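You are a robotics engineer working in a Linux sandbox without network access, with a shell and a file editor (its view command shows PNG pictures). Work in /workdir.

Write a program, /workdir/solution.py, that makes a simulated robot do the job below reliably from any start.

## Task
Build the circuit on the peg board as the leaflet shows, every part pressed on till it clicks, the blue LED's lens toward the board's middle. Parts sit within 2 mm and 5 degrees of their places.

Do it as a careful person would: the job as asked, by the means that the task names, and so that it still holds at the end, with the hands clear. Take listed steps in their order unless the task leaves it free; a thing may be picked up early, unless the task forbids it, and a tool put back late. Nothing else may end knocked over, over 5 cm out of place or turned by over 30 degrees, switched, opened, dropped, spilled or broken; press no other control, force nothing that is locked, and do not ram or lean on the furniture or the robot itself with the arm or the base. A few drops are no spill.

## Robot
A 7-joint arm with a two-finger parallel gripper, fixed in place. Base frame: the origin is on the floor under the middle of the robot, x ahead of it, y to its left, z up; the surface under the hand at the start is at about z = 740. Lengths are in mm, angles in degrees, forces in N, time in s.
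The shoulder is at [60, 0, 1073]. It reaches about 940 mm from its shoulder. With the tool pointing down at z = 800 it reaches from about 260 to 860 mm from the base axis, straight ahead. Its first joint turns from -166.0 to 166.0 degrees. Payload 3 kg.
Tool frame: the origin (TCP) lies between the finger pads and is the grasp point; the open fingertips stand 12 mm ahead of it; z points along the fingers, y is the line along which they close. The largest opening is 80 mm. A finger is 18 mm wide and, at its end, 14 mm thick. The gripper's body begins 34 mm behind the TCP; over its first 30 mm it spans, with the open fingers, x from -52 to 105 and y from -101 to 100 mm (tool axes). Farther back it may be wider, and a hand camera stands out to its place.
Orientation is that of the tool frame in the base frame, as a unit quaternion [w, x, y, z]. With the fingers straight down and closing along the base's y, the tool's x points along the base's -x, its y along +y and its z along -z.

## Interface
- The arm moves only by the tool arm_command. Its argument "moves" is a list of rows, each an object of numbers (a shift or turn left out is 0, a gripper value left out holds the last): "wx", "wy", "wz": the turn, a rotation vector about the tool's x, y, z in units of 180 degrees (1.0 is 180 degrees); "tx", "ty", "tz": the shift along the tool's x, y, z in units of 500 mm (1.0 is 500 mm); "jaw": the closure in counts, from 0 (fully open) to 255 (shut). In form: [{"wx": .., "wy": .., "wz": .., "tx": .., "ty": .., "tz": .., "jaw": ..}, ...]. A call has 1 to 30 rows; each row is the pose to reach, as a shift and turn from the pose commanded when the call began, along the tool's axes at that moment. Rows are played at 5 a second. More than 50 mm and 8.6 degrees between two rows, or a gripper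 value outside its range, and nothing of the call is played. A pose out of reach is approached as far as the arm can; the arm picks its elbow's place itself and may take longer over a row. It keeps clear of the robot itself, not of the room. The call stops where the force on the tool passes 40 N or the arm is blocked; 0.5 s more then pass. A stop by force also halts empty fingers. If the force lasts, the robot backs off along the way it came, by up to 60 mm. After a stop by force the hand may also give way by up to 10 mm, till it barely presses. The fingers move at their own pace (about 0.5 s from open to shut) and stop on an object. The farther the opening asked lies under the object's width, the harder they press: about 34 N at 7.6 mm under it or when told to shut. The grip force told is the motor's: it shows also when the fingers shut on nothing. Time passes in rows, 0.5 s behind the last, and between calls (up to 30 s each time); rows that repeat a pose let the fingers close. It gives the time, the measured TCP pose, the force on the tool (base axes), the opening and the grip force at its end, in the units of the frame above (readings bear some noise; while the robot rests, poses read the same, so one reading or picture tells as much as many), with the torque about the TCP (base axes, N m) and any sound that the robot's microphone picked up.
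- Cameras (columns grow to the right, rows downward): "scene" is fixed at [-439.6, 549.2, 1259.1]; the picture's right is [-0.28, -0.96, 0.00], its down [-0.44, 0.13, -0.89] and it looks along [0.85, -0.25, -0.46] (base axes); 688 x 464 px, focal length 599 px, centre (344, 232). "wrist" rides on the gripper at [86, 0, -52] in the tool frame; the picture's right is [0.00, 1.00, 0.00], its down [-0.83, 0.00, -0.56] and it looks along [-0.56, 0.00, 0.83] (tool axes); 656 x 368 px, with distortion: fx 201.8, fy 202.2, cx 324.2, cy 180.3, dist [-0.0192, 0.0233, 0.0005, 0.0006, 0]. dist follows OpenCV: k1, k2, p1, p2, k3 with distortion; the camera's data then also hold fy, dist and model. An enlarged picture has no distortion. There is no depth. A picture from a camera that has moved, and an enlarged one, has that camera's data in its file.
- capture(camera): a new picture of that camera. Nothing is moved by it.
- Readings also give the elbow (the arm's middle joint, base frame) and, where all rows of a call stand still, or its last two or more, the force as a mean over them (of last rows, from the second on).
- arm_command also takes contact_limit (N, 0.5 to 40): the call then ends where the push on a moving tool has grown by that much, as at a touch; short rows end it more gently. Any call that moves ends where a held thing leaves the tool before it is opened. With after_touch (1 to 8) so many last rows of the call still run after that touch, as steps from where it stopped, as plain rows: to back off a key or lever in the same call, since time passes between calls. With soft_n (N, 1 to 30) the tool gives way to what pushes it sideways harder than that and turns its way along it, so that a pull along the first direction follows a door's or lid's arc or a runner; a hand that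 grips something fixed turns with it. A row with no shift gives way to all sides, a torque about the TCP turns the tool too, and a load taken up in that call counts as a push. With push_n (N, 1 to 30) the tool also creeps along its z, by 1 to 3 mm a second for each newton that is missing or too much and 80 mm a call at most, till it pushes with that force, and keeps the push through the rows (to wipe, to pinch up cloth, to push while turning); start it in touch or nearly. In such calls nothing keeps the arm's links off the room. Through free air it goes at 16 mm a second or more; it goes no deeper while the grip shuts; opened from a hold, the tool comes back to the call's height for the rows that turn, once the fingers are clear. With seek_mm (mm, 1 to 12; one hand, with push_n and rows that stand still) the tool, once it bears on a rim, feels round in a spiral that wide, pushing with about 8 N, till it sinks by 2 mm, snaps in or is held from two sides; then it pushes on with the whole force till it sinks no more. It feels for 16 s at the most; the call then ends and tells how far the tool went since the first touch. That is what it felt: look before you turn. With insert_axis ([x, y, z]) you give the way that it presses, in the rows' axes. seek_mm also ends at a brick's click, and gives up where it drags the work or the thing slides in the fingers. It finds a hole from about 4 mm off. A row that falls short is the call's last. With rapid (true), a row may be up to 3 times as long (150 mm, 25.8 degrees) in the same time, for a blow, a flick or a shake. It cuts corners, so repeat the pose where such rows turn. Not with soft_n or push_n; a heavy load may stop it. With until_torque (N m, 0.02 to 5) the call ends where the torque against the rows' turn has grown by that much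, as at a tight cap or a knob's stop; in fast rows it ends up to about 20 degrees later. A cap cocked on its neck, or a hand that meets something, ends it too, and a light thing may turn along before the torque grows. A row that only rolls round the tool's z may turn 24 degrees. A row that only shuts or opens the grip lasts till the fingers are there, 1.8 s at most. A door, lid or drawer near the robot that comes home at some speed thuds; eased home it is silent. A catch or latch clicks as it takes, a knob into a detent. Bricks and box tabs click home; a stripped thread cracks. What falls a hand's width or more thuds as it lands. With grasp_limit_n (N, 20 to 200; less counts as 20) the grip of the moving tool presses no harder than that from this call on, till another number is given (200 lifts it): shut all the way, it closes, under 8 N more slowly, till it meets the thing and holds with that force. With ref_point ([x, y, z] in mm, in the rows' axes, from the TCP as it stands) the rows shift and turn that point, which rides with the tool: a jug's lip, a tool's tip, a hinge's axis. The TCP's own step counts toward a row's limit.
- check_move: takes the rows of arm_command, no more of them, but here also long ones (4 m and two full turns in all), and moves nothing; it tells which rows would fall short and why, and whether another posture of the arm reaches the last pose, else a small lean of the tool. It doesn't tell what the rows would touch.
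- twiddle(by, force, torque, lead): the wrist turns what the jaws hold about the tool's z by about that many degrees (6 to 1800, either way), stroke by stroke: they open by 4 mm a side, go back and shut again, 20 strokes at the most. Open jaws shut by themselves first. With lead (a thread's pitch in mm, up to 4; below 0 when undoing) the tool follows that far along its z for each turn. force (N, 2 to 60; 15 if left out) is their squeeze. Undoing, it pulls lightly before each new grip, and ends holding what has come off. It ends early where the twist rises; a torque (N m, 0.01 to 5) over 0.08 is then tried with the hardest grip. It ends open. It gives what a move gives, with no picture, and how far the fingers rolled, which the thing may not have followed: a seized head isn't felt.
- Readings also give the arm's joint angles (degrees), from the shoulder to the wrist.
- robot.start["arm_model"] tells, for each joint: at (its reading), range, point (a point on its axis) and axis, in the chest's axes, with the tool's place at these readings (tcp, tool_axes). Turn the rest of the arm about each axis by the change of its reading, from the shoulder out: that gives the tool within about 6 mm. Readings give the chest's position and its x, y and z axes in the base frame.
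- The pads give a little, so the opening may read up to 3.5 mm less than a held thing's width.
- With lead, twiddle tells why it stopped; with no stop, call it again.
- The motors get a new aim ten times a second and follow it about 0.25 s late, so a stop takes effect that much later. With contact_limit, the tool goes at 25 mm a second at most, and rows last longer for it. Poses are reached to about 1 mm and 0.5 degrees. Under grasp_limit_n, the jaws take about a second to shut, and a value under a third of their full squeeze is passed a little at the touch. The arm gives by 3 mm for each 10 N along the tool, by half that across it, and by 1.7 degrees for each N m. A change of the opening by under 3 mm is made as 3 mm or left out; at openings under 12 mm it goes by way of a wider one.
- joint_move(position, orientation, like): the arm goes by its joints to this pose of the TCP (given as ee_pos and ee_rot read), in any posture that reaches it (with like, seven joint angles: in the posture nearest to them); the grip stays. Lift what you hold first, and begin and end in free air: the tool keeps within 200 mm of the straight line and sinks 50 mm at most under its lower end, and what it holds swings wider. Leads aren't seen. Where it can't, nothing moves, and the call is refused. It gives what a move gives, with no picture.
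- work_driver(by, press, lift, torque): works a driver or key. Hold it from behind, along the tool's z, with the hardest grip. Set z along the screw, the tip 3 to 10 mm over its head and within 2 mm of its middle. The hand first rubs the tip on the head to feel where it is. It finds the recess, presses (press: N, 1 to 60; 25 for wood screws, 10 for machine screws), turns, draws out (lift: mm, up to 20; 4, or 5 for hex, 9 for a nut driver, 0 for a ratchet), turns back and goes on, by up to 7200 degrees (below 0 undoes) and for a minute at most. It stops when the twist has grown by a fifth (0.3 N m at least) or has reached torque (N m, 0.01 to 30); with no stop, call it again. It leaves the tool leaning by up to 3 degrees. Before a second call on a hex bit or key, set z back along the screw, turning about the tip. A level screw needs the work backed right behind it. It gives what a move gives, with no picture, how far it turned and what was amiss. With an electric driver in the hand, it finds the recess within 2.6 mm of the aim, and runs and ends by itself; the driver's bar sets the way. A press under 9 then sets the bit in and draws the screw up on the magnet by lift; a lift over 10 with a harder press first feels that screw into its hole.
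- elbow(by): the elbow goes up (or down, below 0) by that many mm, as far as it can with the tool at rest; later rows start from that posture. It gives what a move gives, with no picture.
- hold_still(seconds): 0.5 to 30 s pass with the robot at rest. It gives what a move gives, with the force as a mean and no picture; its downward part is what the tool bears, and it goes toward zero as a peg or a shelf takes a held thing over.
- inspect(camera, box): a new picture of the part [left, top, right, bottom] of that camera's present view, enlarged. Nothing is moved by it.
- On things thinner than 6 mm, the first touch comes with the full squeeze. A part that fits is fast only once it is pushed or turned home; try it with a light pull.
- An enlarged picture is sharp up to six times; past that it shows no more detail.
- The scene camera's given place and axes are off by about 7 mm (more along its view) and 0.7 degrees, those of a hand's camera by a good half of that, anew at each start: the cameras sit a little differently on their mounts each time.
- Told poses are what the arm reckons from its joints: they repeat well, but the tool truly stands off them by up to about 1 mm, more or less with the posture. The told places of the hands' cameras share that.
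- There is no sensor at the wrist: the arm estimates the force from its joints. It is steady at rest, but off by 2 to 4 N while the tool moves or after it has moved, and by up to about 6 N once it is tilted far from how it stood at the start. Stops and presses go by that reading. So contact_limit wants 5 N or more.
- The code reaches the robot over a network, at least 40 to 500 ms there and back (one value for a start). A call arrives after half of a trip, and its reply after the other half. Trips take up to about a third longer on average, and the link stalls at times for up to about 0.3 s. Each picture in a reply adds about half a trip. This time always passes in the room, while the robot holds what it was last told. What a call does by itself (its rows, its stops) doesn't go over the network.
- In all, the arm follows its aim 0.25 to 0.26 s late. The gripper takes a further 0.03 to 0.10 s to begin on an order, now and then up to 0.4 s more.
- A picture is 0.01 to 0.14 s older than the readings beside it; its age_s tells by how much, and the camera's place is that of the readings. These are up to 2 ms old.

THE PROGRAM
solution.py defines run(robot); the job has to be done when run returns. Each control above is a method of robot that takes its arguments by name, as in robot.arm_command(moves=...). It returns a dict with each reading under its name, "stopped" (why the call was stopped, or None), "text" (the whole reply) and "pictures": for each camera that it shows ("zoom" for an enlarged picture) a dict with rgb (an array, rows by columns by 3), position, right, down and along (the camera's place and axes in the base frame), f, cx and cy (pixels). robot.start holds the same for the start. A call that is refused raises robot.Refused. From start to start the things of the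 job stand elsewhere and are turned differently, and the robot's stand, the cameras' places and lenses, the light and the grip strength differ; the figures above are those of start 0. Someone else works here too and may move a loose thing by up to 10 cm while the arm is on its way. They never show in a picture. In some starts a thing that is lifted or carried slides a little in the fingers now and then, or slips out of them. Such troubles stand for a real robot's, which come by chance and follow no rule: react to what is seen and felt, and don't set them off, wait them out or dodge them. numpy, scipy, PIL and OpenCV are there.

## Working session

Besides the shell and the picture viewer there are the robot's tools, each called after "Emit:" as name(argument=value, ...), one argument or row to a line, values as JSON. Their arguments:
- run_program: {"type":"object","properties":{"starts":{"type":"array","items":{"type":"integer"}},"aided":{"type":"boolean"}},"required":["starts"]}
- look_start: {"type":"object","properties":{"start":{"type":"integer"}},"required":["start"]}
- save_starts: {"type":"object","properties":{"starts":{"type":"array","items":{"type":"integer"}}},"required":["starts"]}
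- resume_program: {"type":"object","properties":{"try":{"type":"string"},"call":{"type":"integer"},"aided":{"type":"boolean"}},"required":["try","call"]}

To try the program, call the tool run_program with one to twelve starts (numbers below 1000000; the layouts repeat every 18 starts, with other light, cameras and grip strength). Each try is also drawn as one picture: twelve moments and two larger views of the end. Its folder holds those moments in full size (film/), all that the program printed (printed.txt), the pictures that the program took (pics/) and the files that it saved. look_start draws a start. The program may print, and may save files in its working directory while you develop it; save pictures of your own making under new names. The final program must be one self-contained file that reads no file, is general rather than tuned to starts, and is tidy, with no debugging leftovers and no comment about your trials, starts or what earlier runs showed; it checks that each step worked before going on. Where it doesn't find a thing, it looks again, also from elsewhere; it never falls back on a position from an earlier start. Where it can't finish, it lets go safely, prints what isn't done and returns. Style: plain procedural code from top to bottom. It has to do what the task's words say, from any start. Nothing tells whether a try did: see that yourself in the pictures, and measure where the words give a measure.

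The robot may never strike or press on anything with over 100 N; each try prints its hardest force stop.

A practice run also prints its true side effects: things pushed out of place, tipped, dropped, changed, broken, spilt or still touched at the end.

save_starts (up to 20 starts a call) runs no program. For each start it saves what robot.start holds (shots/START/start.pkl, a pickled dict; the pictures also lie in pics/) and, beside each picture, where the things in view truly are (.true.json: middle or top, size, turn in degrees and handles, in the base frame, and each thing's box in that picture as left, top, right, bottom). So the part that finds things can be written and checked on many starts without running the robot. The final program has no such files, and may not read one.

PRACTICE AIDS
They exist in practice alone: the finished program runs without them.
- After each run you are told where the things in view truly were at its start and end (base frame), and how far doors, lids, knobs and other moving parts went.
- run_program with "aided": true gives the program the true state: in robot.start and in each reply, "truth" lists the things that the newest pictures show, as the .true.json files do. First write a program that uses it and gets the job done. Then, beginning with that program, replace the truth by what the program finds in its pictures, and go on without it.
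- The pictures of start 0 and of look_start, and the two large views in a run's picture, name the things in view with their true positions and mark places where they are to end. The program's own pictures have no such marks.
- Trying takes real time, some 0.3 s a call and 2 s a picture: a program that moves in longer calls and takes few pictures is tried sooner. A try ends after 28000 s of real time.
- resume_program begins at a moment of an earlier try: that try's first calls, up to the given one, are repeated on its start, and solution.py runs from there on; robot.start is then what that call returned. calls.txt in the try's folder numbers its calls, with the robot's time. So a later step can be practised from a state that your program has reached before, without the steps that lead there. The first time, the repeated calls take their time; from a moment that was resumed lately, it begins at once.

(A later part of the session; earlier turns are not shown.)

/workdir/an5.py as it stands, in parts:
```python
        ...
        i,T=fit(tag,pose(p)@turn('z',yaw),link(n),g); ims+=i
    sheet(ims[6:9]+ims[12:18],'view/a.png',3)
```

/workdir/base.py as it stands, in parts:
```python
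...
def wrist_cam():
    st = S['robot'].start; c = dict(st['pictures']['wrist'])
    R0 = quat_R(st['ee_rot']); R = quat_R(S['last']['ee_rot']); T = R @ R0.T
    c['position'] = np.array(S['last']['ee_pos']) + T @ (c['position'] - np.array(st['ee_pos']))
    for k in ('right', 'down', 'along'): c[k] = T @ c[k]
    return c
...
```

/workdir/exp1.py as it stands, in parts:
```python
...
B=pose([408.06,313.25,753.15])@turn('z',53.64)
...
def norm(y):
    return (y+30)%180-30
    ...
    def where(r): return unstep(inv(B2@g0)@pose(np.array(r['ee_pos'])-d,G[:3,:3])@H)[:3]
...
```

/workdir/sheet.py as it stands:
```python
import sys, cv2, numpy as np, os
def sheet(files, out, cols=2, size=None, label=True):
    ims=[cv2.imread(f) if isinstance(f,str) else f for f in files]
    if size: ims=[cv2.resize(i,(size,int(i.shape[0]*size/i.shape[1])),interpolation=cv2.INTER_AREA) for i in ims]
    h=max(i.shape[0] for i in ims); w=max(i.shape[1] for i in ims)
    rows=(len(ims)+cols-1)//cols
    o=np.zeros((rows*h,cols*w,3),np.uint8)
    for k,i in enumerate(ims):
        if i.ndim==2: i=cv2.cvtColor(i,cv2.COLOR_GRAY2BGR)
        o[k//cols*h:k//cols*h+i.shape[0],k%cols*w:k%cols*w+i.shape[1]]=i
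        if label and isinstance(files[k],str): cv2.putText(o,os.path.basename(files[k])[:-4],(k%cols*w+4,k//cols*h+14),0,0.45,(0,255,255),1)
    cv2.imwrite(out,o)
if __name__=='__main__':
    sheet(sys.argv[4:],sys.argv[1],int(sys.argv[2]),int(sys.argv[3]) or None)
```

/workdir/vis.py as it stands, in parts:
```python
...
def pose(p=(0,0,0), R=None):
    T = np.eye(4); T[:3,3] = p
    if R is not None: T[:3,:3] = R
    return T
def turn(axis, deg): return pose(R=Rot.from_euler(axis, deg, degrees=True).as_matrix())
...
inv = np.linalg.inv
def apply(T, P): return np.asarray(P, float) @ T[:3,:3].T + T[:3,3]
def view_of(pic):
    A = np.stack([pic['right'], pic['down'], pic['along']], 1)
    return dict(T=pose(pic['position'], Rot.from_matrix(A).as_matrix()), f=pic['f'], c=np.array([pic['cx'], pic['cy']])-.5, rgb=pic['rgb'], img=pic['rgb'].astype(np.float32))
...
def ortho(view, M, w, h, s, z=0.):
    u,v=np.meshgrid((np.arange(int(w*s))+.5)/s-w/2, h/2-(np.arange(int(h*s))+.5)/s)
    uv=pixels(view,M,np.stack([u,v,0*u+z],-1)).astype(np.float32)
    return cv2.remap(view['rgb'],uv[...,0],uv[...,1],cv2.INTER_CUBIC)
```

Emit:
run_program(
  starts=[0],
)

```text
start 0: the program ran to its end; ended at 479 s after 295 calls; force stops 6, the hardest at 52 N; side effects: none; picture: runs/008_start0/film.png
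truly, at the start (base frame, mm): peg board middle [408.0, 313.0, 750.0], turned 54.0 degrees; battery block middle [268.0, 640.0, 757.0], turned -47.0 degrees; six-stud link middle [249.0, 557.0, 751.0], turned -47.0 degrees; six-stud link middle [217.0, 529.0, 751.0], turned -49.0 degrees; three-stud link middle [356.0, 514.0, 751.0], turned -131.0 degrees; three-stud link middle [195.0, 484.0, 751.0], turned 152.0 degrees; three-stud link middle [117.0, 513.0, 751.0], turned -50.0 degrees; two-stud link middle [147.0, 409.0, 751.0], turned -154.0 degrees; two-stud link middle [85.0, 495.0, 751.0], turned 140.0 degrees; two-stud link middle [120.0, 443.0, 751.0], turned 32.0 degrees; two-stud link middle [304.0, 575.0, 751.0], turned -1.0 degrees; slide switch module middle [675.0, 68.0, 751.0], turned -44.0 degrees; fuse module middle [617.0, -61.0, 748.0], turned -13.0 degrees; resistor module middle [565.0, 103.0, 751.0], turned -68.0 degrees; resistor module middle [637.0, 31.0, 751.0], turned -41.0 degrees; resistor module middle [604.0, 198.0, 749.0], turned -46.0 degrees
truly, at the end (base frame, mm): peg board middle [407.0, 313.0, 750.0], turned 54.0 degrees; battery block middle [267.0, 640.0, 757.0], turned -47.0 degrees; six-stud link middle [244.0, 554.0, 753.0], turned -43.0 degrees; six-stud link middle [373.0, 408.0, 762.0], turned -126.0 degrees; three-stud link middle [482.0, 418.0, 762.0], turned -31.0 degrees; three-stud link middle [416.0, 324.0, 762.0], turned -37.0 degrees; three-stud link middle [446.0, 368.0, 762.0], turned -41.0 degrees; two-stud link middle [310.0, 298.0, 762.0], turned -36.0 degrees; two-stud link middle [276.0, 253.0, 762.0], turned 144.0 degrees; two-stud link middle [423.0, 215.0, 763.0], turned 142.0 degrees; two-stud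 link middle [304.0, 575.0, 751.0], turned -1.0 degrees; slide switch module middle [675.0, 68.0, 751.0], turned -44.0 degrees; fuse module middle [617.0, -61.0, 748.0], turned -13.0 degrees; resistor module middle [370.0, 357.0, 771.0], turned -37.0 degrees; resistor module middle [404.0, 402.0, 770.0], turned -36.0 degrees; resistor module middle [604.0, 198.0, 749.0], turned -46.0 degrees
n hand [-0.33  0.11  5.79  0.96  0.25  0.01] at [3.55 0.15 2.5 ] f0 [-1.5, 2.1, 2.0]
   2 [3.52 0.01 2.4 ] [-2.9, 0.3, 8.7]  
   5 [3.52 0.01 2.3 ] [-5.2, -1.8, 15.6]  
   8 [ 3.44 -0.05  2.3 ] [-6.4, -3.3, 20.0]  
   11 [ 3.5  -0.13  2.3 ] [-8.4, -5.4, 26.5]  
   14 [ 3.4  -0.33  2.2 ] [-10.4, -7.2, 33.3]  
   16 [ 3.75 -1.31  1.7 ] [-0.5, 2.0, 2.6]  stopped in row 2: the force on the tool passed its limit at 40 N (the readings are from after the stop); the commanded pose is now the measured one
on board [ 1.62 -2.42 -0.43  0.12  0.07  5.59] 80 board [-0.08 -0.35 -0.25  0.07  0.03  0.1 ]
--- 171 off (0, 0) step in hand [-0.68  0.05  6.79  0.02 -0.   -0.05] at [-0.15 -0.66  2.62] f0 [-0.1, 2.7, 1.5]
   2 [ 0.32 -0.44  0.72] [0.0, 2.4, 4.1]  
   5 [ 0.38 -0.52  0.52] [-1.2, 2.2, 11.1]  
   8 [ 0.74 -0.5   0.43] [-2.6, 0.4, 18.6]  
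   11 [ 0.9  -0.38  0.33] [-3.9, -1.3, 23.5]  
   12 [ 0.34 -0.3  -0.58] [-5.1, -2.7, 25.2] snap 
   14 [ 0.34 -0.3  -0.58] [-5.0, -3.1, 28.9]  
   17 [ 0.34 -0.3  -1.08] [-6.6, -5.0, 36.6]  
on board [ 0.57  0.11 -1.25 -0.25 -0.39 -0.16] 124 board [-0.67 -0.03  0.93  0.01  0.34  0.16]
--- 171 off (0, 0.5) seek in hand [ 0.09 -1.36  6.53 12.29 -8.77  0.7 ] at [1.12 0.24 1.94] f0 [1.2, 2.6, 1.2]
[-7.98 -1.73  1.23] [3.6, 3.5, 6.2]  None 377.2 []
on board [-3.8   0.71  7.45 24.71  3.65 -0.13] 23 board [-0.28  0.03 -0.27  0.01  0.05  0.07]
--- 134 off (0, 0) step in hand [-1.11 -0.18  5.68  1.04  2.65  0.43] at [0.97 0.07 0.43] f0 [-0.4, 1.5, -0.1]
   2 [ 2.04  0.48 -1.97] [0.4, 1.7, 0.5]  
   5 [ 1.86  0.22 -2.47] [0.8, 3.6, 5.1]  
   8 [ 2.08 -0.24 -3.27] [-1.2, 2.1, 12.4]  
   11 [ 1.95 -0.58 -4.07] [-0.2, -0.4, 18.0]  
   14 [ 1.93 -0.72 -4.27] [-1.4, 0.3, 25.3]  
   17 [ 1.91 -0.86 -4.37] [-3.1, -1.7, 33.6]  
on board [ 0.45  0.16  0.76  0.3   0.07 -0.19] 131 board [-0.23 -0.35 -0.17  0.13 -0.22 -0.17]
--- 134 off (1.8, 0) step in hand [ 1.72  0.01  3.06 -3.74 -0.15 -0.11] at [ 0.83 -0.23  1.5 ] f0 [4.0, -2.5, 4.1]
   2 [ 0.83 -0.23  1.2 ] [2.8, -2.7, 10.8]  
   5 [ 0.29 -0.    0.1 ] [1.6, -5.0, 15.8] snap 
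   8 [ 0.29 -0.    0.1 ] [0.9, -8.9, 23.5]  
   11 [ 0.29 -0.   -0.  ] [-3.3, -10.4, 30.9]  
   14 [ 0.35 -0.08 -0.1 ] [-4.2, -11.4, 35.8]  
   15 [ 0.37  0.06 -0.1 ] [-1.4, -2.8, 7.5]  stopped in row 2: the force on the tool passed its limit at 40 N (the readings are from after the stop); the commanded pose is now the measured one
on board [ 0.05  0.11 -0.    0.04  0.07 -0.23] 130 board [ 0.15  0.3  -0.56  0.15  0.05  0.16]
```

```bash
cd /workdir; head -42 runs/008_start0/printed.txt | cut -c1-320
```

```text
[200.4  620.38 765.61] [200.5, 620.1, 765.2]
[201.5, 621.5, 763.9] [1.4, 2.9, 9.1]
[202.3, 622.5, 762.7] [2.5, 5.7, 9.4]
[199.8, 620.3, 758.1] [0.8, 1.5, 6.1]
[199.8, 620.3, 758.1] [0.6, 2.6, 8.6]
[199.8, 620.3, 758.1] [0.5, 1.6, 10.7]
[199.8, 620.3, 758.1] [0.3, 0.6, 12.8]
--- 47 off (0, 1.0) step in hand [ 0.14  0.08  5.26 -0.18  0.04 -0.01] at [-0.37  0.52  2.93] f0 [1.7, 2.8, 1.8]
   2 [-0.35  0.66  1.13] [3.2, 2.8, 3.8]  
   5 [-0.4   0.38  1.03] [1.7, 1.2, 12.2]  
   8 [-0.82 -0.06 -0.07] [0.0, 0.5, 17.9] snap 
   11 [-0.82 -0.06  0.03] [-1.7, -1.5, 27.2]  
   14 [-0.82 -0.06  0.03] [-3.4, -3.0, 35.6]  
   15 [-1.06  0.26  0.03] [0.6, 2.0, 3.7]  stopped in row 2: the force on the tool passed its limit at 40 N (the readings are from after the stop); the commanded pose is now the measured one
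on board [-0.56 -0.05  0.17  0.27  0.02 -0.11] 44 board [-0.09  0.05 -0.2  -0.09 -0.03  0.1 ]
--- 47 off (1.8, 0) step in hand [ 1.05  0.26  4.84  2.61 -0.06 -0.05] at [ 2.18 -0.05  2.7 ] f0 [-0.4, 0.6, 1.6]
   2 [ 2.24 -0.13  2.4 ] [-2.2, -0.7, 9.9]  
   5 [ 2.21 -0.27  2.2 ] [-4.7, -1.7, 17.9]  
   8 [ 1.57 -0.74  1.9 ] [-3.7, -4.2, 23.2]  
   11 [ 1.57 -0.74  1.8 ] [-5.3, -3.1, 30.8]  
on board [-0.93  0.04  1.62  0.49  0.32 -1.48] 46 board [-0.3   0.08 -0.32  0.12 -0.03  0.07]
--- 47 off (0, 0) step in hand [ 0.71  0.09  5.79  0.    0.18 -0.08] at [ 0.42 -0.17  3.09] f0 [0.3, 1.2, 1.0]
   2 [-0.36 -0.62  0.89] [3.1, -0.8, 3.6]  
   5 [-0.62 -0.44  0.19] [1.9, -4.9, 11.7]  
   8 [-0.62 -0.44  0.19] [0.2, -6.0, 21.1]  
   11 [-0.56 -0.52  0.09] [-1.0, -7.8, 30.7]  
   14 [-0.41 -0.04 -0.01] [0.9, 1.0, 1.0]  stopped in row 2: the force on the tool passed its limit at 40 N (the readings are from after the stop); the commanded pose is now the measured one
on board [ 0.42 -0.33 -0.33  0.12  0.09 -0.35] 46 board [-0.08 -0.01 -0.56  0.14 -0.05  0.03]
--- 78 off (0, 1.8) step in hand [-0.17  0.04  4.67 -0.49  0.36 -0.25] at [0.6  0.64 2.16] f0 [1.1, 3.8, 2.0]
   2 [0.66 0.56 1.06] [-0.1, 3.3, 6.1]  
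   5 [0.12 0.28 0.86] [-1.9, 1.8, 13.8]  
   8 [-0.17 -0.17  0.66] [-3.2, 2.2, 20.8]  
   11 [ 0.69 -0.16 -0.44] [-3.9, 1.8, 26.7]  
   14 [ 0.69 -0.16 -0.44] [-5.5, 0.2, 34.2]  
on board [-0.35  0.41 -0.42  0.12  0.16 -0.4 ] 79 board [-0.11 -0.1  -0.22  0.04 -0.01  0.03]
--- 78 off (2, 1.5) seek in hand [ 0.67  0.05  4.03 -0.43  0.13 -0.09] at [2.04 1.49 2.57] f0 [-2.1, 1.8, 3.3]
[0.69 1.99 1.17] [-1.4, 2.9, 0.3]  stopped in row 4: it sank and bears again, or is held from two sides; the commanded pose is now the measured one 241.5 []
on board [-1.5  -0.07  2.85  4.45  2.09  0.32] 46 board [-0.12 -0.01 -0.31  0.04  0.02  0.07]
--- 78 off (3, 0) step in hand [-0.33  0.11  5.79  0.96  0.25  0.01] at [3.55 0.15 2.5 ] f0 [-1.5, 2.1, 2.0]
   2 [3.52 0.01 2.4 ] [-2.9, 0.3, 8.7]  
   5 [3.52 0.01 2.3 ] [-5.2, -1.8, 15.6]  
   8 [ 3.44 -0.05  2.3 ] [-6.4, -3.3, 20.0]  
```

```bash
cd /workdir; cat > an6.py <<'EOF'
from vis import *
import pickle, json
from sheet import sheet
ims=[]
for s in range(18):
    d=pickle.load(open(f'shots/{s}/start.pkl','rb'))
    v=view_of(d['pictures']['scene'])
    t=json.load(open(f'shots/{s}/pics/000_scene.true.json'))['things']
    b=t[0]['centre']; a=0 if s in(1,3) else 45
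    T=pose([b[0],b[1],745])@turn('z',a-90)
    o=ortho(v,inv(v['T'])@T,1200,700,.42)[:,:,::-1].copy()
    c=apply(inv(T),[60,0,745]); cv2.circle(o,(int((c[0]+600)*.42),int((350-c[1])*.42)),int(790*.42),(0,0,255),1)
    cv2.putText(o,str(s),(5,20),0,.7,(0,255,255),2); ims.append(o)
sheet(ims,'view/a.png',4)
EOF
python3 an6.py
```

```text
(no output)
```

View /workdir/view/a.png

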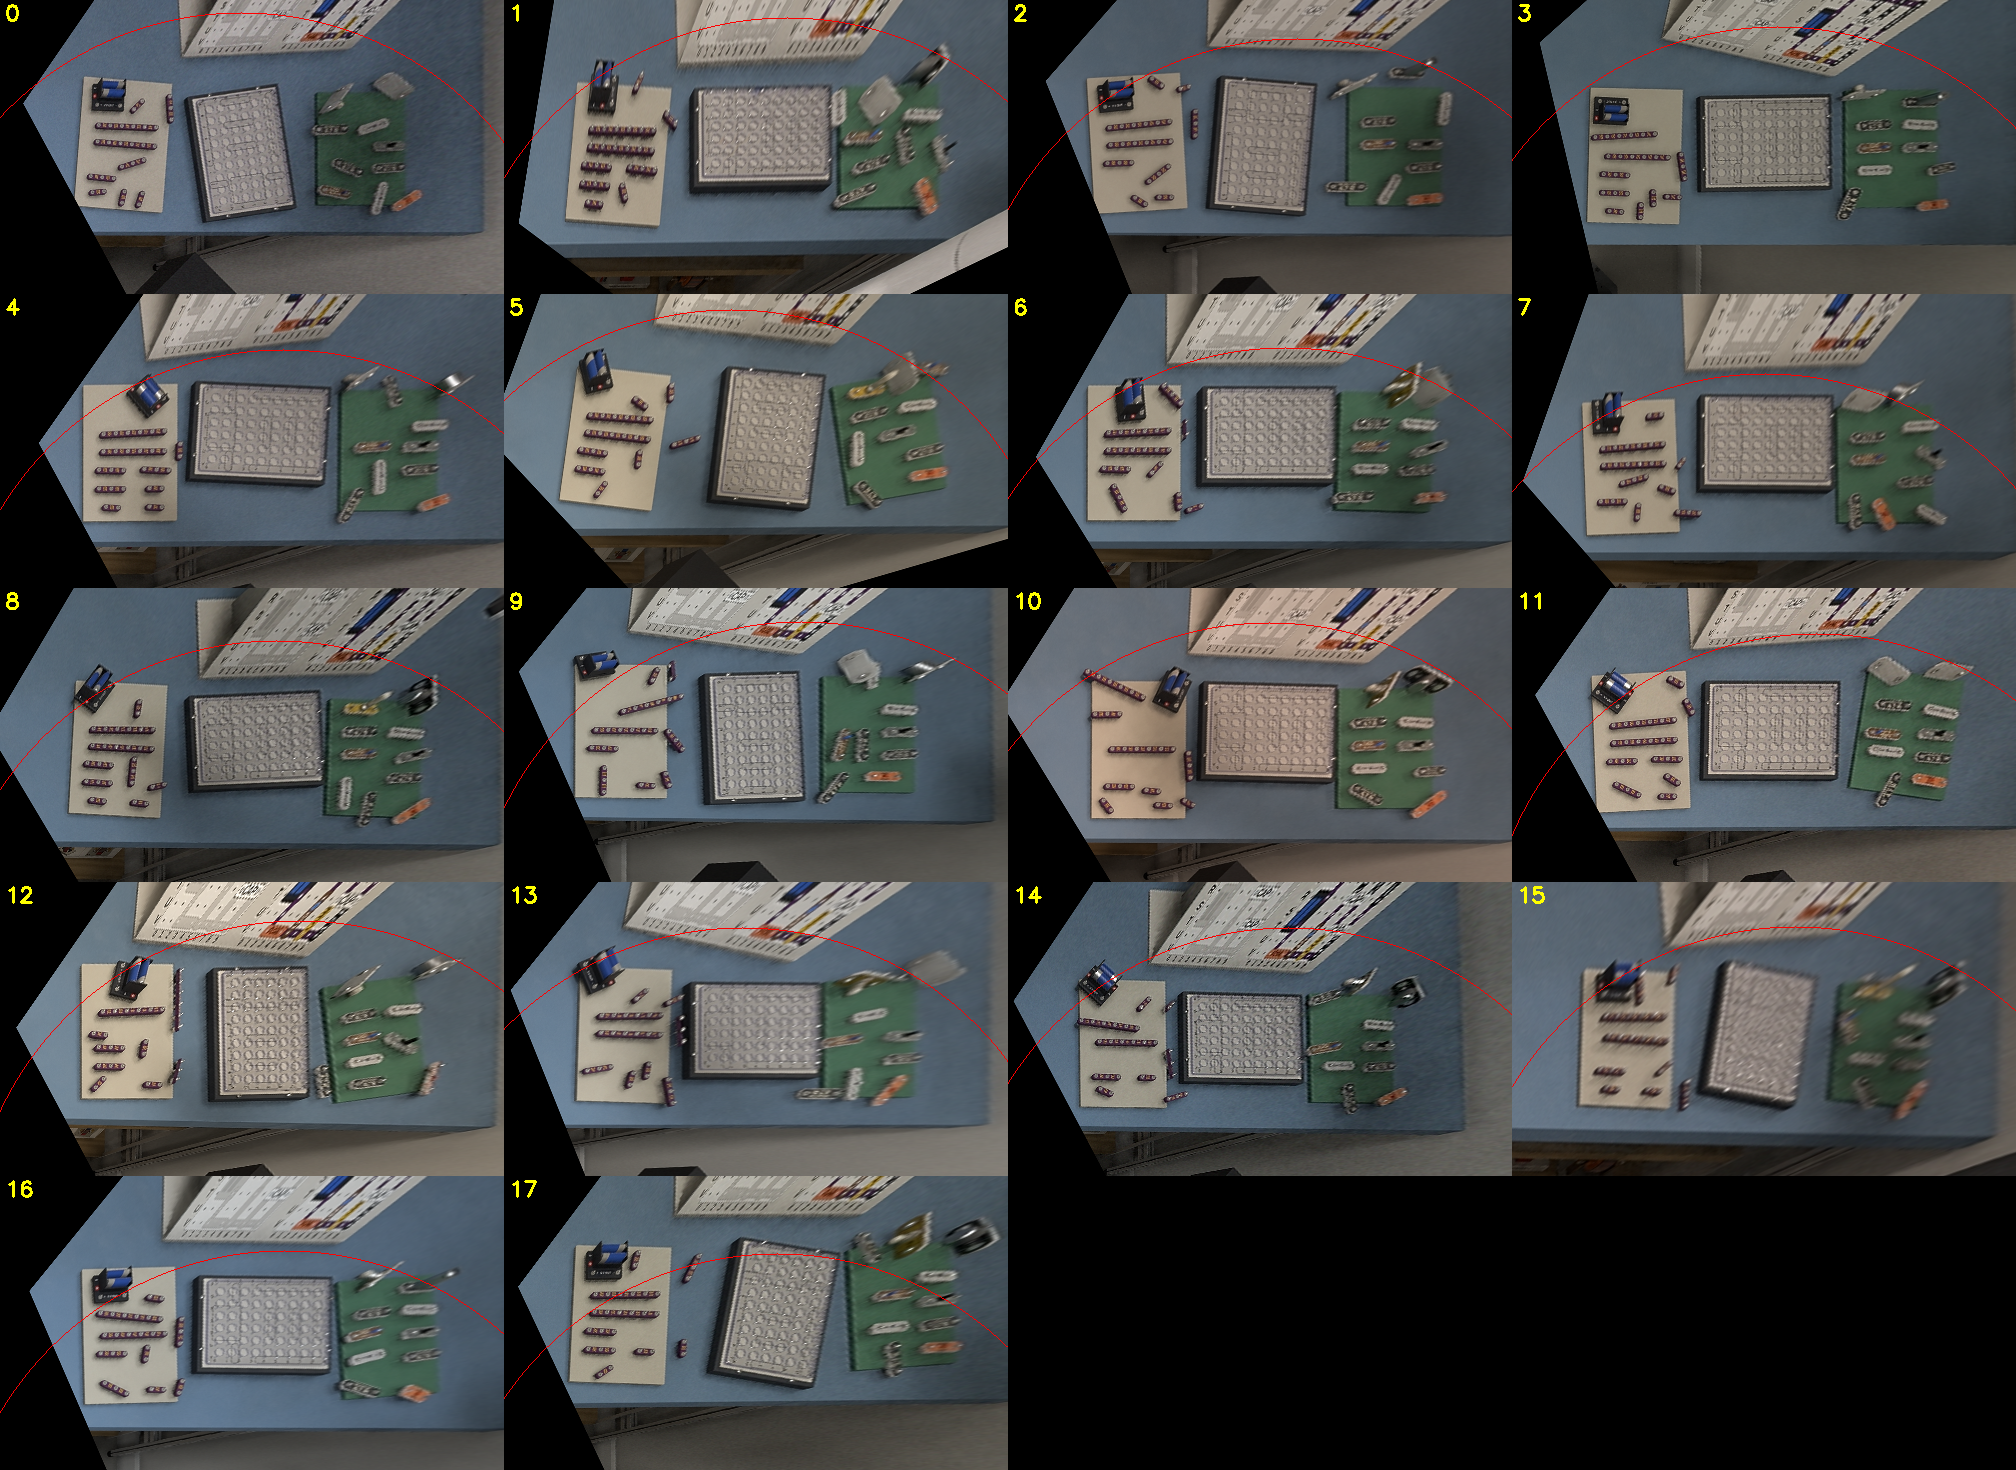

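```bash
cd /workdir; cat > an7.py <<'EOF'
import json, numpy as np
def rect(t,n=40):
    a=np.radians(t['yaw']); ex=np.array([np.cos(a),np.sin(a)]); ey=np.array([-ex[1],ex[0]])
    return np.array(t['centre'][:2]),ex,ey,t['size'][0]/2,t['size'][1]/2
def dist(P,t):
    c,ex,ey,hx,hy=rect(t); d=np.stack([abs((P-c)@ex)-hx,abs((P-c)@ey)-hy],-1)
    return np.linalg.norm(np.maximum(d,0),axis=-1)
for s in range(18):
    T={}
    for cam in('scene','wrist'):
        for t in json.load(open(f'shots/{s}/pics/000_{cam}.true.json'))['things']: T[(t['name'],tuple(t['centre']))]=t
    T=list(T.values()); out=[]
    for t in T[1:]:
        c,ex,ey,hx,hy=rect(t); r=np.linalg.norm(c-[60,0])
        P=np.array([c+a*ex+sg*b*ey for a in(-9,0,9) for b in(hy,hy+9,hy+18) for sg in(-1,1)])
        cl=[(dist(P,o).min(),o['name']) for o in T if o is not t]; m=min(cl)
        f=[]
        if t['tilt']>2: f.append(f"tilt{t['tilt']}{t['foot_top_z']}")
        if r>770: f.append(f'r{r:.0f}')
        if m[0]<2 : f.append(f'near {m[1][:5]}')
        if t['name'] not in ('battery block','six-stud link','three-stud link','two-stud link','slide switch module','fuse module','resistor module'): f.append(str(t['size']))
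        if f: out.append(t['name'][:7]+':'+','.join(f))
    print(s,'; '.join(out))
EOF
python3 an7.py
```

```text
0 resisto:tilt4[742.0, 757.0]
1 two-stu:tilt12[739.0, 758.0]; slide s:tilt10[739.0, 759.0]; fuse mo:tilt5[741.0, 758.0]; resisto:tilt4[742.0, 757.0]
2 battery:r774; two-stu:tilt12[739.0, 758.0]; resisto:tilt6[739.0, 757.0]
3 six-stu:near batte; two-stu:near two-s; two-stu:near two-s; fuse mo:tilt4[742.0, 757.0]; resisto:tilt12[737.0, 760.0]; resisto:tilt6[739.0, 757.0]
4 fuse mo:tilt4[741.0, 757.0]; resisto:tilt5[740.0, 758.0]; resisto:tilt5[740.0, 757.0]
5 resisto:tilt6[741.0, 758.0]
6 two-stu:tilt36[738.0, 754.0]; fuse mo:tilt4[741.0, 757.0]; resisto:tilt3[742.0, 757.0]; resisto:near slide
7 battery:r786; three-s:tilt6[740.0, 757.0]; two-stu:tilt12[739.0, 758.0]; slide s:tilt5[741.0, 758.0]; fuse mo:tilt6[741.0, 758.0]; resisto:tilt4[742.0, 757.0]
8 battery:r808; fuse mo:tilt7[740.0, 758.0]; resisto:tilt5[741.0, 757.0]
9 battery:tilt8[739.0, 770.0],r842; three-s:tilt6[740.0, 757.0]; two-stu:tilt42[737.0, 759.0]; resisto:tilt6[740.0, 758.0]
10 two-stu:near two-s; two-stu:near two-s; two-stu:tilt12[739.0, 758.0]; fuse mo:tilt7[740.0, 758.0]; resisto:tilt4[741.0, 757.0]
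11 battery:r802; resisto:tilt6[739.0, 758.0]
12 battery:r778; six-stu:tilt22[738.0, 760.0]; three-s:near two-s; three-s:tilt34[737.0, 763.0]; three-s:near two-s; two-stu:near three; fuse mo:tilt12[743.0, 759.0]
13 three-s:tilt155[737.0, 752.0],near peg b; two-stu:near two-s; fuse mo:tilt5[741.0, 758.0]; resisto:tilt11[738.0, 758.0]; blue le:tilt4[742.0, 760.0],[78.0, 22.0, 13.0]
14 battery:r799; three-s:tilt6[740.0, 757.0]; three-s:tilt26[738.0, 760.0]; two-stu:tilt29[737.0, 761.0]; resisto:tilt6[740.0, 758.0]
15 battery:r774; three-s:near batte; fuse mo:tilt6[740.0, 758.0]; resisto:tilt6[741.0, 758.0]; resisto:tilt19[737.0, 760.0]
16 battery:r822; fuse mo:tilt18[736.0, 761.0]; resisto:tilt4[742.0, 757.0]
17 battery:r860; six-stu:r775; two-stu:r833; resisto:tilt4[741.0, 757.0]; resisto:tilt5[740.0, 757.0],r785
```

```bash
mkdir -p /workdir/src; cd /workdir/src; cat > a_geom.py <<'EOF'
"""Builds the press-stud circuit of the leaflet on the peg board.

The hand camera is calibrated on the board. Then the parts are fetched level by level: each is
measured where it lies, laid flat first if it cannot be taken as it is, measured again in the
fingers over its place, seated, pressed till it snaps, and checked. Lengths are in mm, angles in
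degrees, poses are 4 x 4 matrices in the robot's base frame.
"""
from itertools import product
from types import SimpleNamespace

import cv2
import numpy as np
from numpy.linalg import inv, norm
from scipy.optimize import least_squares
from scipy.spatial.transform import Rotation

# ---------------------------------------------------------------- poses


def pose(position=(0, 0, 0), rotation=None):
    T = np.eye(4)
    T[:3, 3] = position
    if rotation is not None:
        T[:3, :3] = rotation
    return T


def step(v):
    """Pose from a shift and a rotation vector."""
    return pose(v[:3], cv2.Rodrigues(np.radians(np.array(v[3:6], float)))[0])


def unstep(T):
    return np.r_[T[:3, 3], Rotation.from_matrix(T[:3, :3]).as_rotvec(degrees=True)]


def turn(axis, angle):
    return step(np.r_[0, 0, 0, angle * np.eye(3)["xyz".index(axis)]])


def lift(height):
    return pose((0, 0, height))


def apply(T, points):
    return np.asarray(points, float) @ T[:3, :3].T + T[:3, 3]


def heading(v):
    return float(np.degrees(np.arctan2(v[1], v[0])))


def angle_between(a, b):
    return float(np.degrees(np.arctan2(norm(np.cross(a, b)), np.dot(a, b))))


def tilt_of(T):
    return angle_between(T[:3, 2], (0, 0, 1))


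DOWN = turn("y", 180)
EOF
cat > c_arm.py <<'EOF'


# ---------------------------------------------------------------- the arm


def told_pose(reading):
    w, x, y, z = reading["ee_rot"]
    return pose(reading["ee_pos"], Rotation.from_quat([x, y, z, w]).as_matrix())


def tool_pose(job):
    """Where the tool is, in the frame that the hand camera measures in."""
    return pose(-job.shift) @ told_pose(job.reading)


def azimuth(job, point):
    return heading(np.asarray(point)[:2] - job.shoulder[:2])


def radius(job, point):
    return float(norm(np.asarray(point)[:2] - job.shoulder[:2]))


def lean_and_twist(job, T):
    """A tool orientation as a lean from straight down, and a twist within the wrist's range."""
    axis = np.cross((0, 0, -1), T[:3, 2])
    lean = axis / max(norm(axis), 1e-9) * angle_between((0, 0, -1), T[:3, 2])
    upright = inv(step(np.r_[0, 0, 0, lean])) @ T @ DOWN
    facing = azimuth(job, T[:3, 3])
    return lean, facing + (heading(upright[:3, 0]) - facing + 135) % 360 - 135


def line(job, A, B, stride=45.0):
    """Poses from A (left out) to B, spaced as the arm's rows may be."""
    (lean_a, twist_a), (lean_b, twist_b) = lean_and_twist(job, A), lean_and_twist(job, B)
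    turned = norm(lean_b - lean_a) + abs(twist_b - twist_a)
    count = max(1, int(np.ceil(max(norm(B[:3, 3] - A[:3, 3]) / stride, turned / min(8.0, stride)))))
    poses = []
    for f in np.arange(1, count + 1) / count:
        place = (1 - f) * A[:3, 3] + f * B[:3, 3]
        lean, twist = (1 - f) * lean_a + f * lean_b, (1 - f) * twist_a + f * twist_b
        poses.append(step(np.r_[place, lean]) @ turn("z", twist) @ DOWN)
    return poses


def aim_of(job):
    return pose(-job.shift) @ job.aim


def play(job, poses, opening=None, pressing=False, **options):
    """Runs the tool through poses. False if the arm was stopped or fell short."""
    job.heard = ""
    for first in range(0, len(poses), 21):
        chunk = [pose(job.shift) @ T for T in poses[first:first + 21]]
        rows = []
        for T in chunk:
            v = unstep(inv(job.aim) @ T) / (500, 500, 500, 180, 180, 180)
            rows.append(dict(zip(("tx", "ty", "tz", "wx", "wy", "wz"), map(float, v))))
            if opening is not None:
                rows[-1]["jaw"] = int(np.clip(round(255 * (1 - opening / 80)), 0, 255))
        job.reading = job.robot.arm_command(moves=rows, **options)
        job.heard += str(job.reading.get("heard", ""))
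        job.aim = chunk[-1]
        miss = unstep(inv(job.aim) @ told_pose(job.reading))
        short = not pressing and (norm(miss[:3]) > 3.5 or norm(miss[3:]) > 2)
        if job.reading["stopped"] or short:
            job.aim = told_pose(job.reading)
            return False
    return True


def move(job, T, opening=None, stride=45.0, **options):
    return play(job, line(job, aim_of(job), T, stride) + [T], opening, **options)


def settle(job, T, stride=10.0, within=0.35):
    """Moves to T and trims away the error that the joints' friction leaves."""
    goal = T
    for _ in range(4):
        if not move(job, goal, stride=stride):
            return False
        miss = T[:3, 3] - tool_pose(job)[:3, 3]
        if norm(miss[:2]) < within and abs(miss[2]) < 0.6:
            break
        goal = pose(0.8 * miss) @ goal
    return True


def set_jaws(job, opening, **options):
    play(job, [aim_of(job)] * 3, opening, pressing=True, **options)


def arm_pose(job, joints):
    """The tool's pose at these joint angles, and each joint's axis and a point on it."""
    model = job.arm_model
    T, axes, points = pose(job.chest), [], []
    for angle, at, point, axis in zip(joints, model["at"], model["point"], model["axis"]):
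        axes.append(T[:3, :3] @ axis)
        points.append(apply(T, point))
        R = cv2.Rodrigues(np.radians(angle - at) * np.array(axis))[0]
        T = T @ pose(point - R @ point, R)
    return T @ pose(model["tcp"], np.transpose(model["tool_axes"])), np.array(axes), np.array(points)


def posture(job, T):
    """The joints' places in an elbow-up posture that reaches T with room to spare, or None."""
    low, high = np.transpose(job.arm_model["range"]) + [[4], [-4]]
    low[3] = STRAIGHTEST_ELBOW
    facing = azimuth(job, T[:3, 3])
    joints = np.clip([facing, 35, 0, 95, 0, 50, facing - lean_and_twist(job, T)[1]], low, high)
    for _ in range(40):
        now, axes, points = arm_pose(job, joints)
        spin = cv2.Rodrigues(T[:3, :3] @ now[:3, :3].T)[0].ravel()
        error = np.r_[T[:3, 3] - now[:3, 3], 300 * spin]
        if norm(error) < 1:
            return points
        J = np.hstack([np.cross(axes, now[:3, 3] - points), 300 * axes]).T
        push = J.T @ error
        weight = np.where(((joints <= low) & (push < 0)) | ((joints >= high) & (push > 0)), 0.0, 1.0)
        weight[2] *= 0.05
        change = np.degrees(weight * (J.T @ np.linalg.solve((J * weight) @ J.T + 100 * np.eye(6), error)))
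        joints = np.clip(joints + change * min(1, 20 / (np.abs(change).max() + 1e-9)), low, high)
        if abs(joints[2]) > 25:
            break
    return None
EOF
cat > d_pics.py <<'EOF'


# ---------------------------------------------------------------- pictures


def view_of(picture):
    axes = np.stack([picture["right"], picture["down"], picture["along"]], 1)
    told = pose(picture["position"], Rotation.from_matrix(axes).as_matrix())
    return SimpleNamespace(told=told, pose=told, f=picture["f"], rgb=picture["rgb"].astype(np.float32),
                           centre=np.array([picture["cx"], picture["cy"]]) - 0.5, fingers=[])


def pixels(view, points, T=np.eye(4)):
    """Where points, given in the frame T, appear in the view."""
    q = apply(inv(view.pose) @ T, points)
    return view.centre + view.f * q[..., :2] / np.maximum(q[..., 2:], 1.0)


def sample(image, at, border=cv2.BORDER_REPLICATE):
    at = np.clip(at, -9999, 9999).astype(np.float32)
    return cv2.remap(image, at[..., 0], at[..., 1], cv2.INTER_LINEAR, borderMode=border)


def look(job, points, zoom=6.0):
    """An enlarged hand-camera picture that just holds the given points."""
    lens = job.robot.start["pictures"]["wrist"]
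    size = np.array(lens["rgb"].shape[1::-1])
    q = apply(inv(tool_pose(job) @ MOUNT @ job.correction), points)
    at = (lens["cx"], lens["cy"]) + lens["f"] * q[:, :2] / np.maximum(q[:, 2:], 20.0)
    low, high = np.clip(at.min(0), 0, size), np.clip(at.max(0), 0, size)
    half = size / 2 * np.clip(((high - low) / size).max(), 1 / zoom, 1)
    middle = np.clip((low + high) / 2, half, size - half)
    box = [int(round(x)) for x in (*(middle - half), *(middle + half))]
    view = view_of(job.robot.inspect(camera="wrist", box=box)["pictures"]["zoom"])
    view.pose = view.told @ job.correction
    view.tool = view.told @ inv(MOUNT)
    view.opening = job.reading["opening"]
    view.fingers = [apply(view.tool, piece) for piece in hand_pieces(view.opening)]
    job.shift = np.array(job.reading["ee_pos"]) - view.tool[:3, 3]
    return view


def hull_mask(view, pieces, grow=0):
    """The pixels that these convex pieces cover."""
    mask = np.zeros(view.rgb.shape[:2], np.uint8)
    for piece in pieces:
        corners = np.clip(pixels(view, piece), -9999, 9999).astype(np.int32)
        cv2.fillConvexPoly(mask, cv2.convexHull(corners), 1)
    return cv2.dilate(mask, np.ones((2 * grow + 1,) * 2, np.uint8)) > 0


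def top_view(view, corner, size, scale, height):
    """The view laid out on a level plane (columns along x, rows along y), and where it is valid."""
    x, y = np.meshgrid(*(c + np.arange(int(n * scale)) / scale for c, n in zip(corner, size)))
    ground = np.stack([x, y, np.full_like(x, height)], -1)
    at = pixels(view, ground)
    clear = sample((~hull_mask(view, view.fingers, 6)).astype(np.float32), at, cv2.BORDER_CONSTANT) > 0.99
    return sample(view.rgb, at), clear & ((ground - view.pose[:3, 3]) @ view.pose[:3, 2] > 50)


def stencil(polygons, angle, scale, reach):
    """Polygons, turned by angle, drawn as an averaging kernel."""
    half = int(np.ceil(reach * scale))
    kernel = np.zeros((2 * half + 1,) * 2, np.uint8)
    for polygon in polygons:
        corners = half + scale * np.asarray(polygon) @ turn("z", angle)[:2, :2].T
        cv2.fillConvexPoly(kernel, np.round(16 * corners).astype(np.int32), 255, cv2.LINE_AA, 4)
    return kernel.astype(np.float32) / kernel.sum()
EOF
cat > b_shapes.py <<'EOF'


# ---------------------------------------------------------------- shapes

TABLE_GUESS = 740.0
SHEET = 12.7  # the board's printed sheet over the table
STRAIGHTEST_ELBOW = 36.0
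MOUNT = pose((86.2, 0, -52.4)) @ turn("y", -34.2) @ turn("z", 90)


def rectangle(hx, hy, x=0.0, y=0.0):
    return np.array([(hx, -hy), (hx, hy), (-hx, hy), (-hx, -hy)]) + np.array((x, y), float)


def octagon(hx, hy, cut, x=0.0, y=0.0):
    half = np.array([(hx, cut - hy), (hx, hy - cut), (hx - cut, hy), (cut - hx, hy)])
    return np.vstack([half, -half]) + np.array((x, y), float)


def circle(r, x=0.0, y=0.0, sides=16):
    angles = np.arange(sides) * 2 * np.pi / sides
    return np.stack([x + r * np.cos(angles), y + r * np.sin(angles)], 1)


def prism(outline, *heights):
    return np.vstack([np.c_[outline, np.full(len(outline), z)] for z in heights])


def hand_pieces(opening):
    """The fingers and the palm as convex pieces in the tool frame."""
    pieces = [prism(rectangle(22, 101), -34, -60)]
    for side in (-1, 1):
        def slab(hx, inner, outer, z):
            return prism(rectangle(hx, (outer - inner) / 2, 0, side * (opening + inner + outer) / 2), z)
        pieces.append(np.vstack([slab(9, 0, 15, 12), slab(9, 0, 15, -7)]))
        pieces.append(np.vstack([slab(9, 8, 15, -6), slab(10.5, 14, 26.5, -23)]))
        pieces.append(np.vstack([slab(10.5, 11, 26.5, -22), slab(10.5, 11, 26.5, -35)]))
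    return pieces
EOF
cat > ../dev.py <<'EOF'


import pickle as _pickle
np.set_printoptions(precision=2, suppress=True, linewidth=200)
def pack(v):
    d = dict(vars(v)); d['rgb'] = v.rgb[..., :3].astype(np.uint8)
    return {k: d[k] for k in ('told', 'pose', 'f', 'rgb', 'centre', 'fingers', 'tool', 'opening') if k in d}
def unpack(d):
    v = SimpleNamespace(**d); v.rgb = v.rgb.astype(np.float32); return v
def dump(name, obj): _pickle.dump(obj, open(name + '.pkl', 'wb'))
EOF
cat > e_board.py <<'EOF'


def spot_board(view, level):
    """A rough pose of the board in one view: a light sheet with a dark rim on all four sides."""
    corner, scale = (-400, -900), 0.25
    image, valid = top_view(view, corner, (1400, 1900), scale, level)
    shade = np.log(image.mean(2) + 10)
    best = (0.25, None)
    for angle in range(0, 180, 4):
        sides = []
        for hx, hy, x, y in ((0, 85, 145, 0), (0, 85, -145, 0), (125, 0, 0, 103), (125, 0, 0, -103)):
            def strip(out, half):
                grow = 1 + out / norm((x, y))
                return stencil([rectangle(hx or half, hy or half, grow * x, grow * y)], angle, scale, 200)
            sides.append(cv2.filter2D(shade, -1, strip(-11, 6) - strip(5, 1)))
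        seen = cv2.filter2D(valid.astype(np.float32), -1, stencil([rectangle(150, 108)], angle, scale, 200))
        score = np.min(sides, 0) * (seen > 0.85)
        row, column = np.unravel_index(np.argmax(score), score.shape)
        if score[row, column] > best[0]:
            place = (corner[0] + column / scale, corner[1] + row / scale, level)
            best = (score[row, column], pose(place) @ turn("z", angle))
    return best
EOF
cd /workdir; cat src/a_geom.py src/b_shapes.py src/c_arm.py src/d_pics.py src/e_board.py dev.py > lib.py; cat > t1.py <<'EOF'
from lib import *
import pickle, json, time
for s in range(18):
    d=pickle.load(open(f'shots/{s}/start.pkl','rb'))
    t=json.load(open(f'shots/{s}/pics/000_scene.true.json'))['things'][0]
    t0=time.time(); sc,B=spot_board(view_of(d['pictures']['scene']),752.7)
    print(s,round(sc,2),B[:2,3]-t['centre'][:2],round((heading(B[:,0])-t['yaw']+90)%180-90),round(time.time()-t0,1),end=' | ')
job=SimpleNamespace(arm_model={k:np.array(v) for k,v in d['arm_model'].items()},chest=np.array(d['chest position']),shoulder=np.array([60,0,1073.]))
print(arm_pose(job,d['joint angles'])[0],d['ee_pos'])
for pitch in (0,10,20,30,40):
  for yaw in (0,):
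    t0=time.time()
    print(pitch,[r for r in range(200,950,10) if posture(job,pose((60+r,0,760))@turn('y',-pitch)@turn('z',yaw)@DOWN) is not None][::-1][0],(time.time()-t0)/75)
print([y for y in range(-135,225,5) if posture(job,pose((600,0,760))@turn('z',y)@DOWN) is None])
EOF
python3 t1.py
```

```text
0 0.38 [-40.  11.] 2 1.1 | Traceback (most recent call last):
  File "/workdir/t1.py", line 7, in <module>
    print(s,round(sc,2),B[:2,3]-t['centre'][:2],round((heading(B[:,0])-t['yaw']+90)%180-90),round(time.time()-t0,1),end=' | ')
                        ~^^^^^^
TypeError: 'NoneType' object is not subscriptable
```

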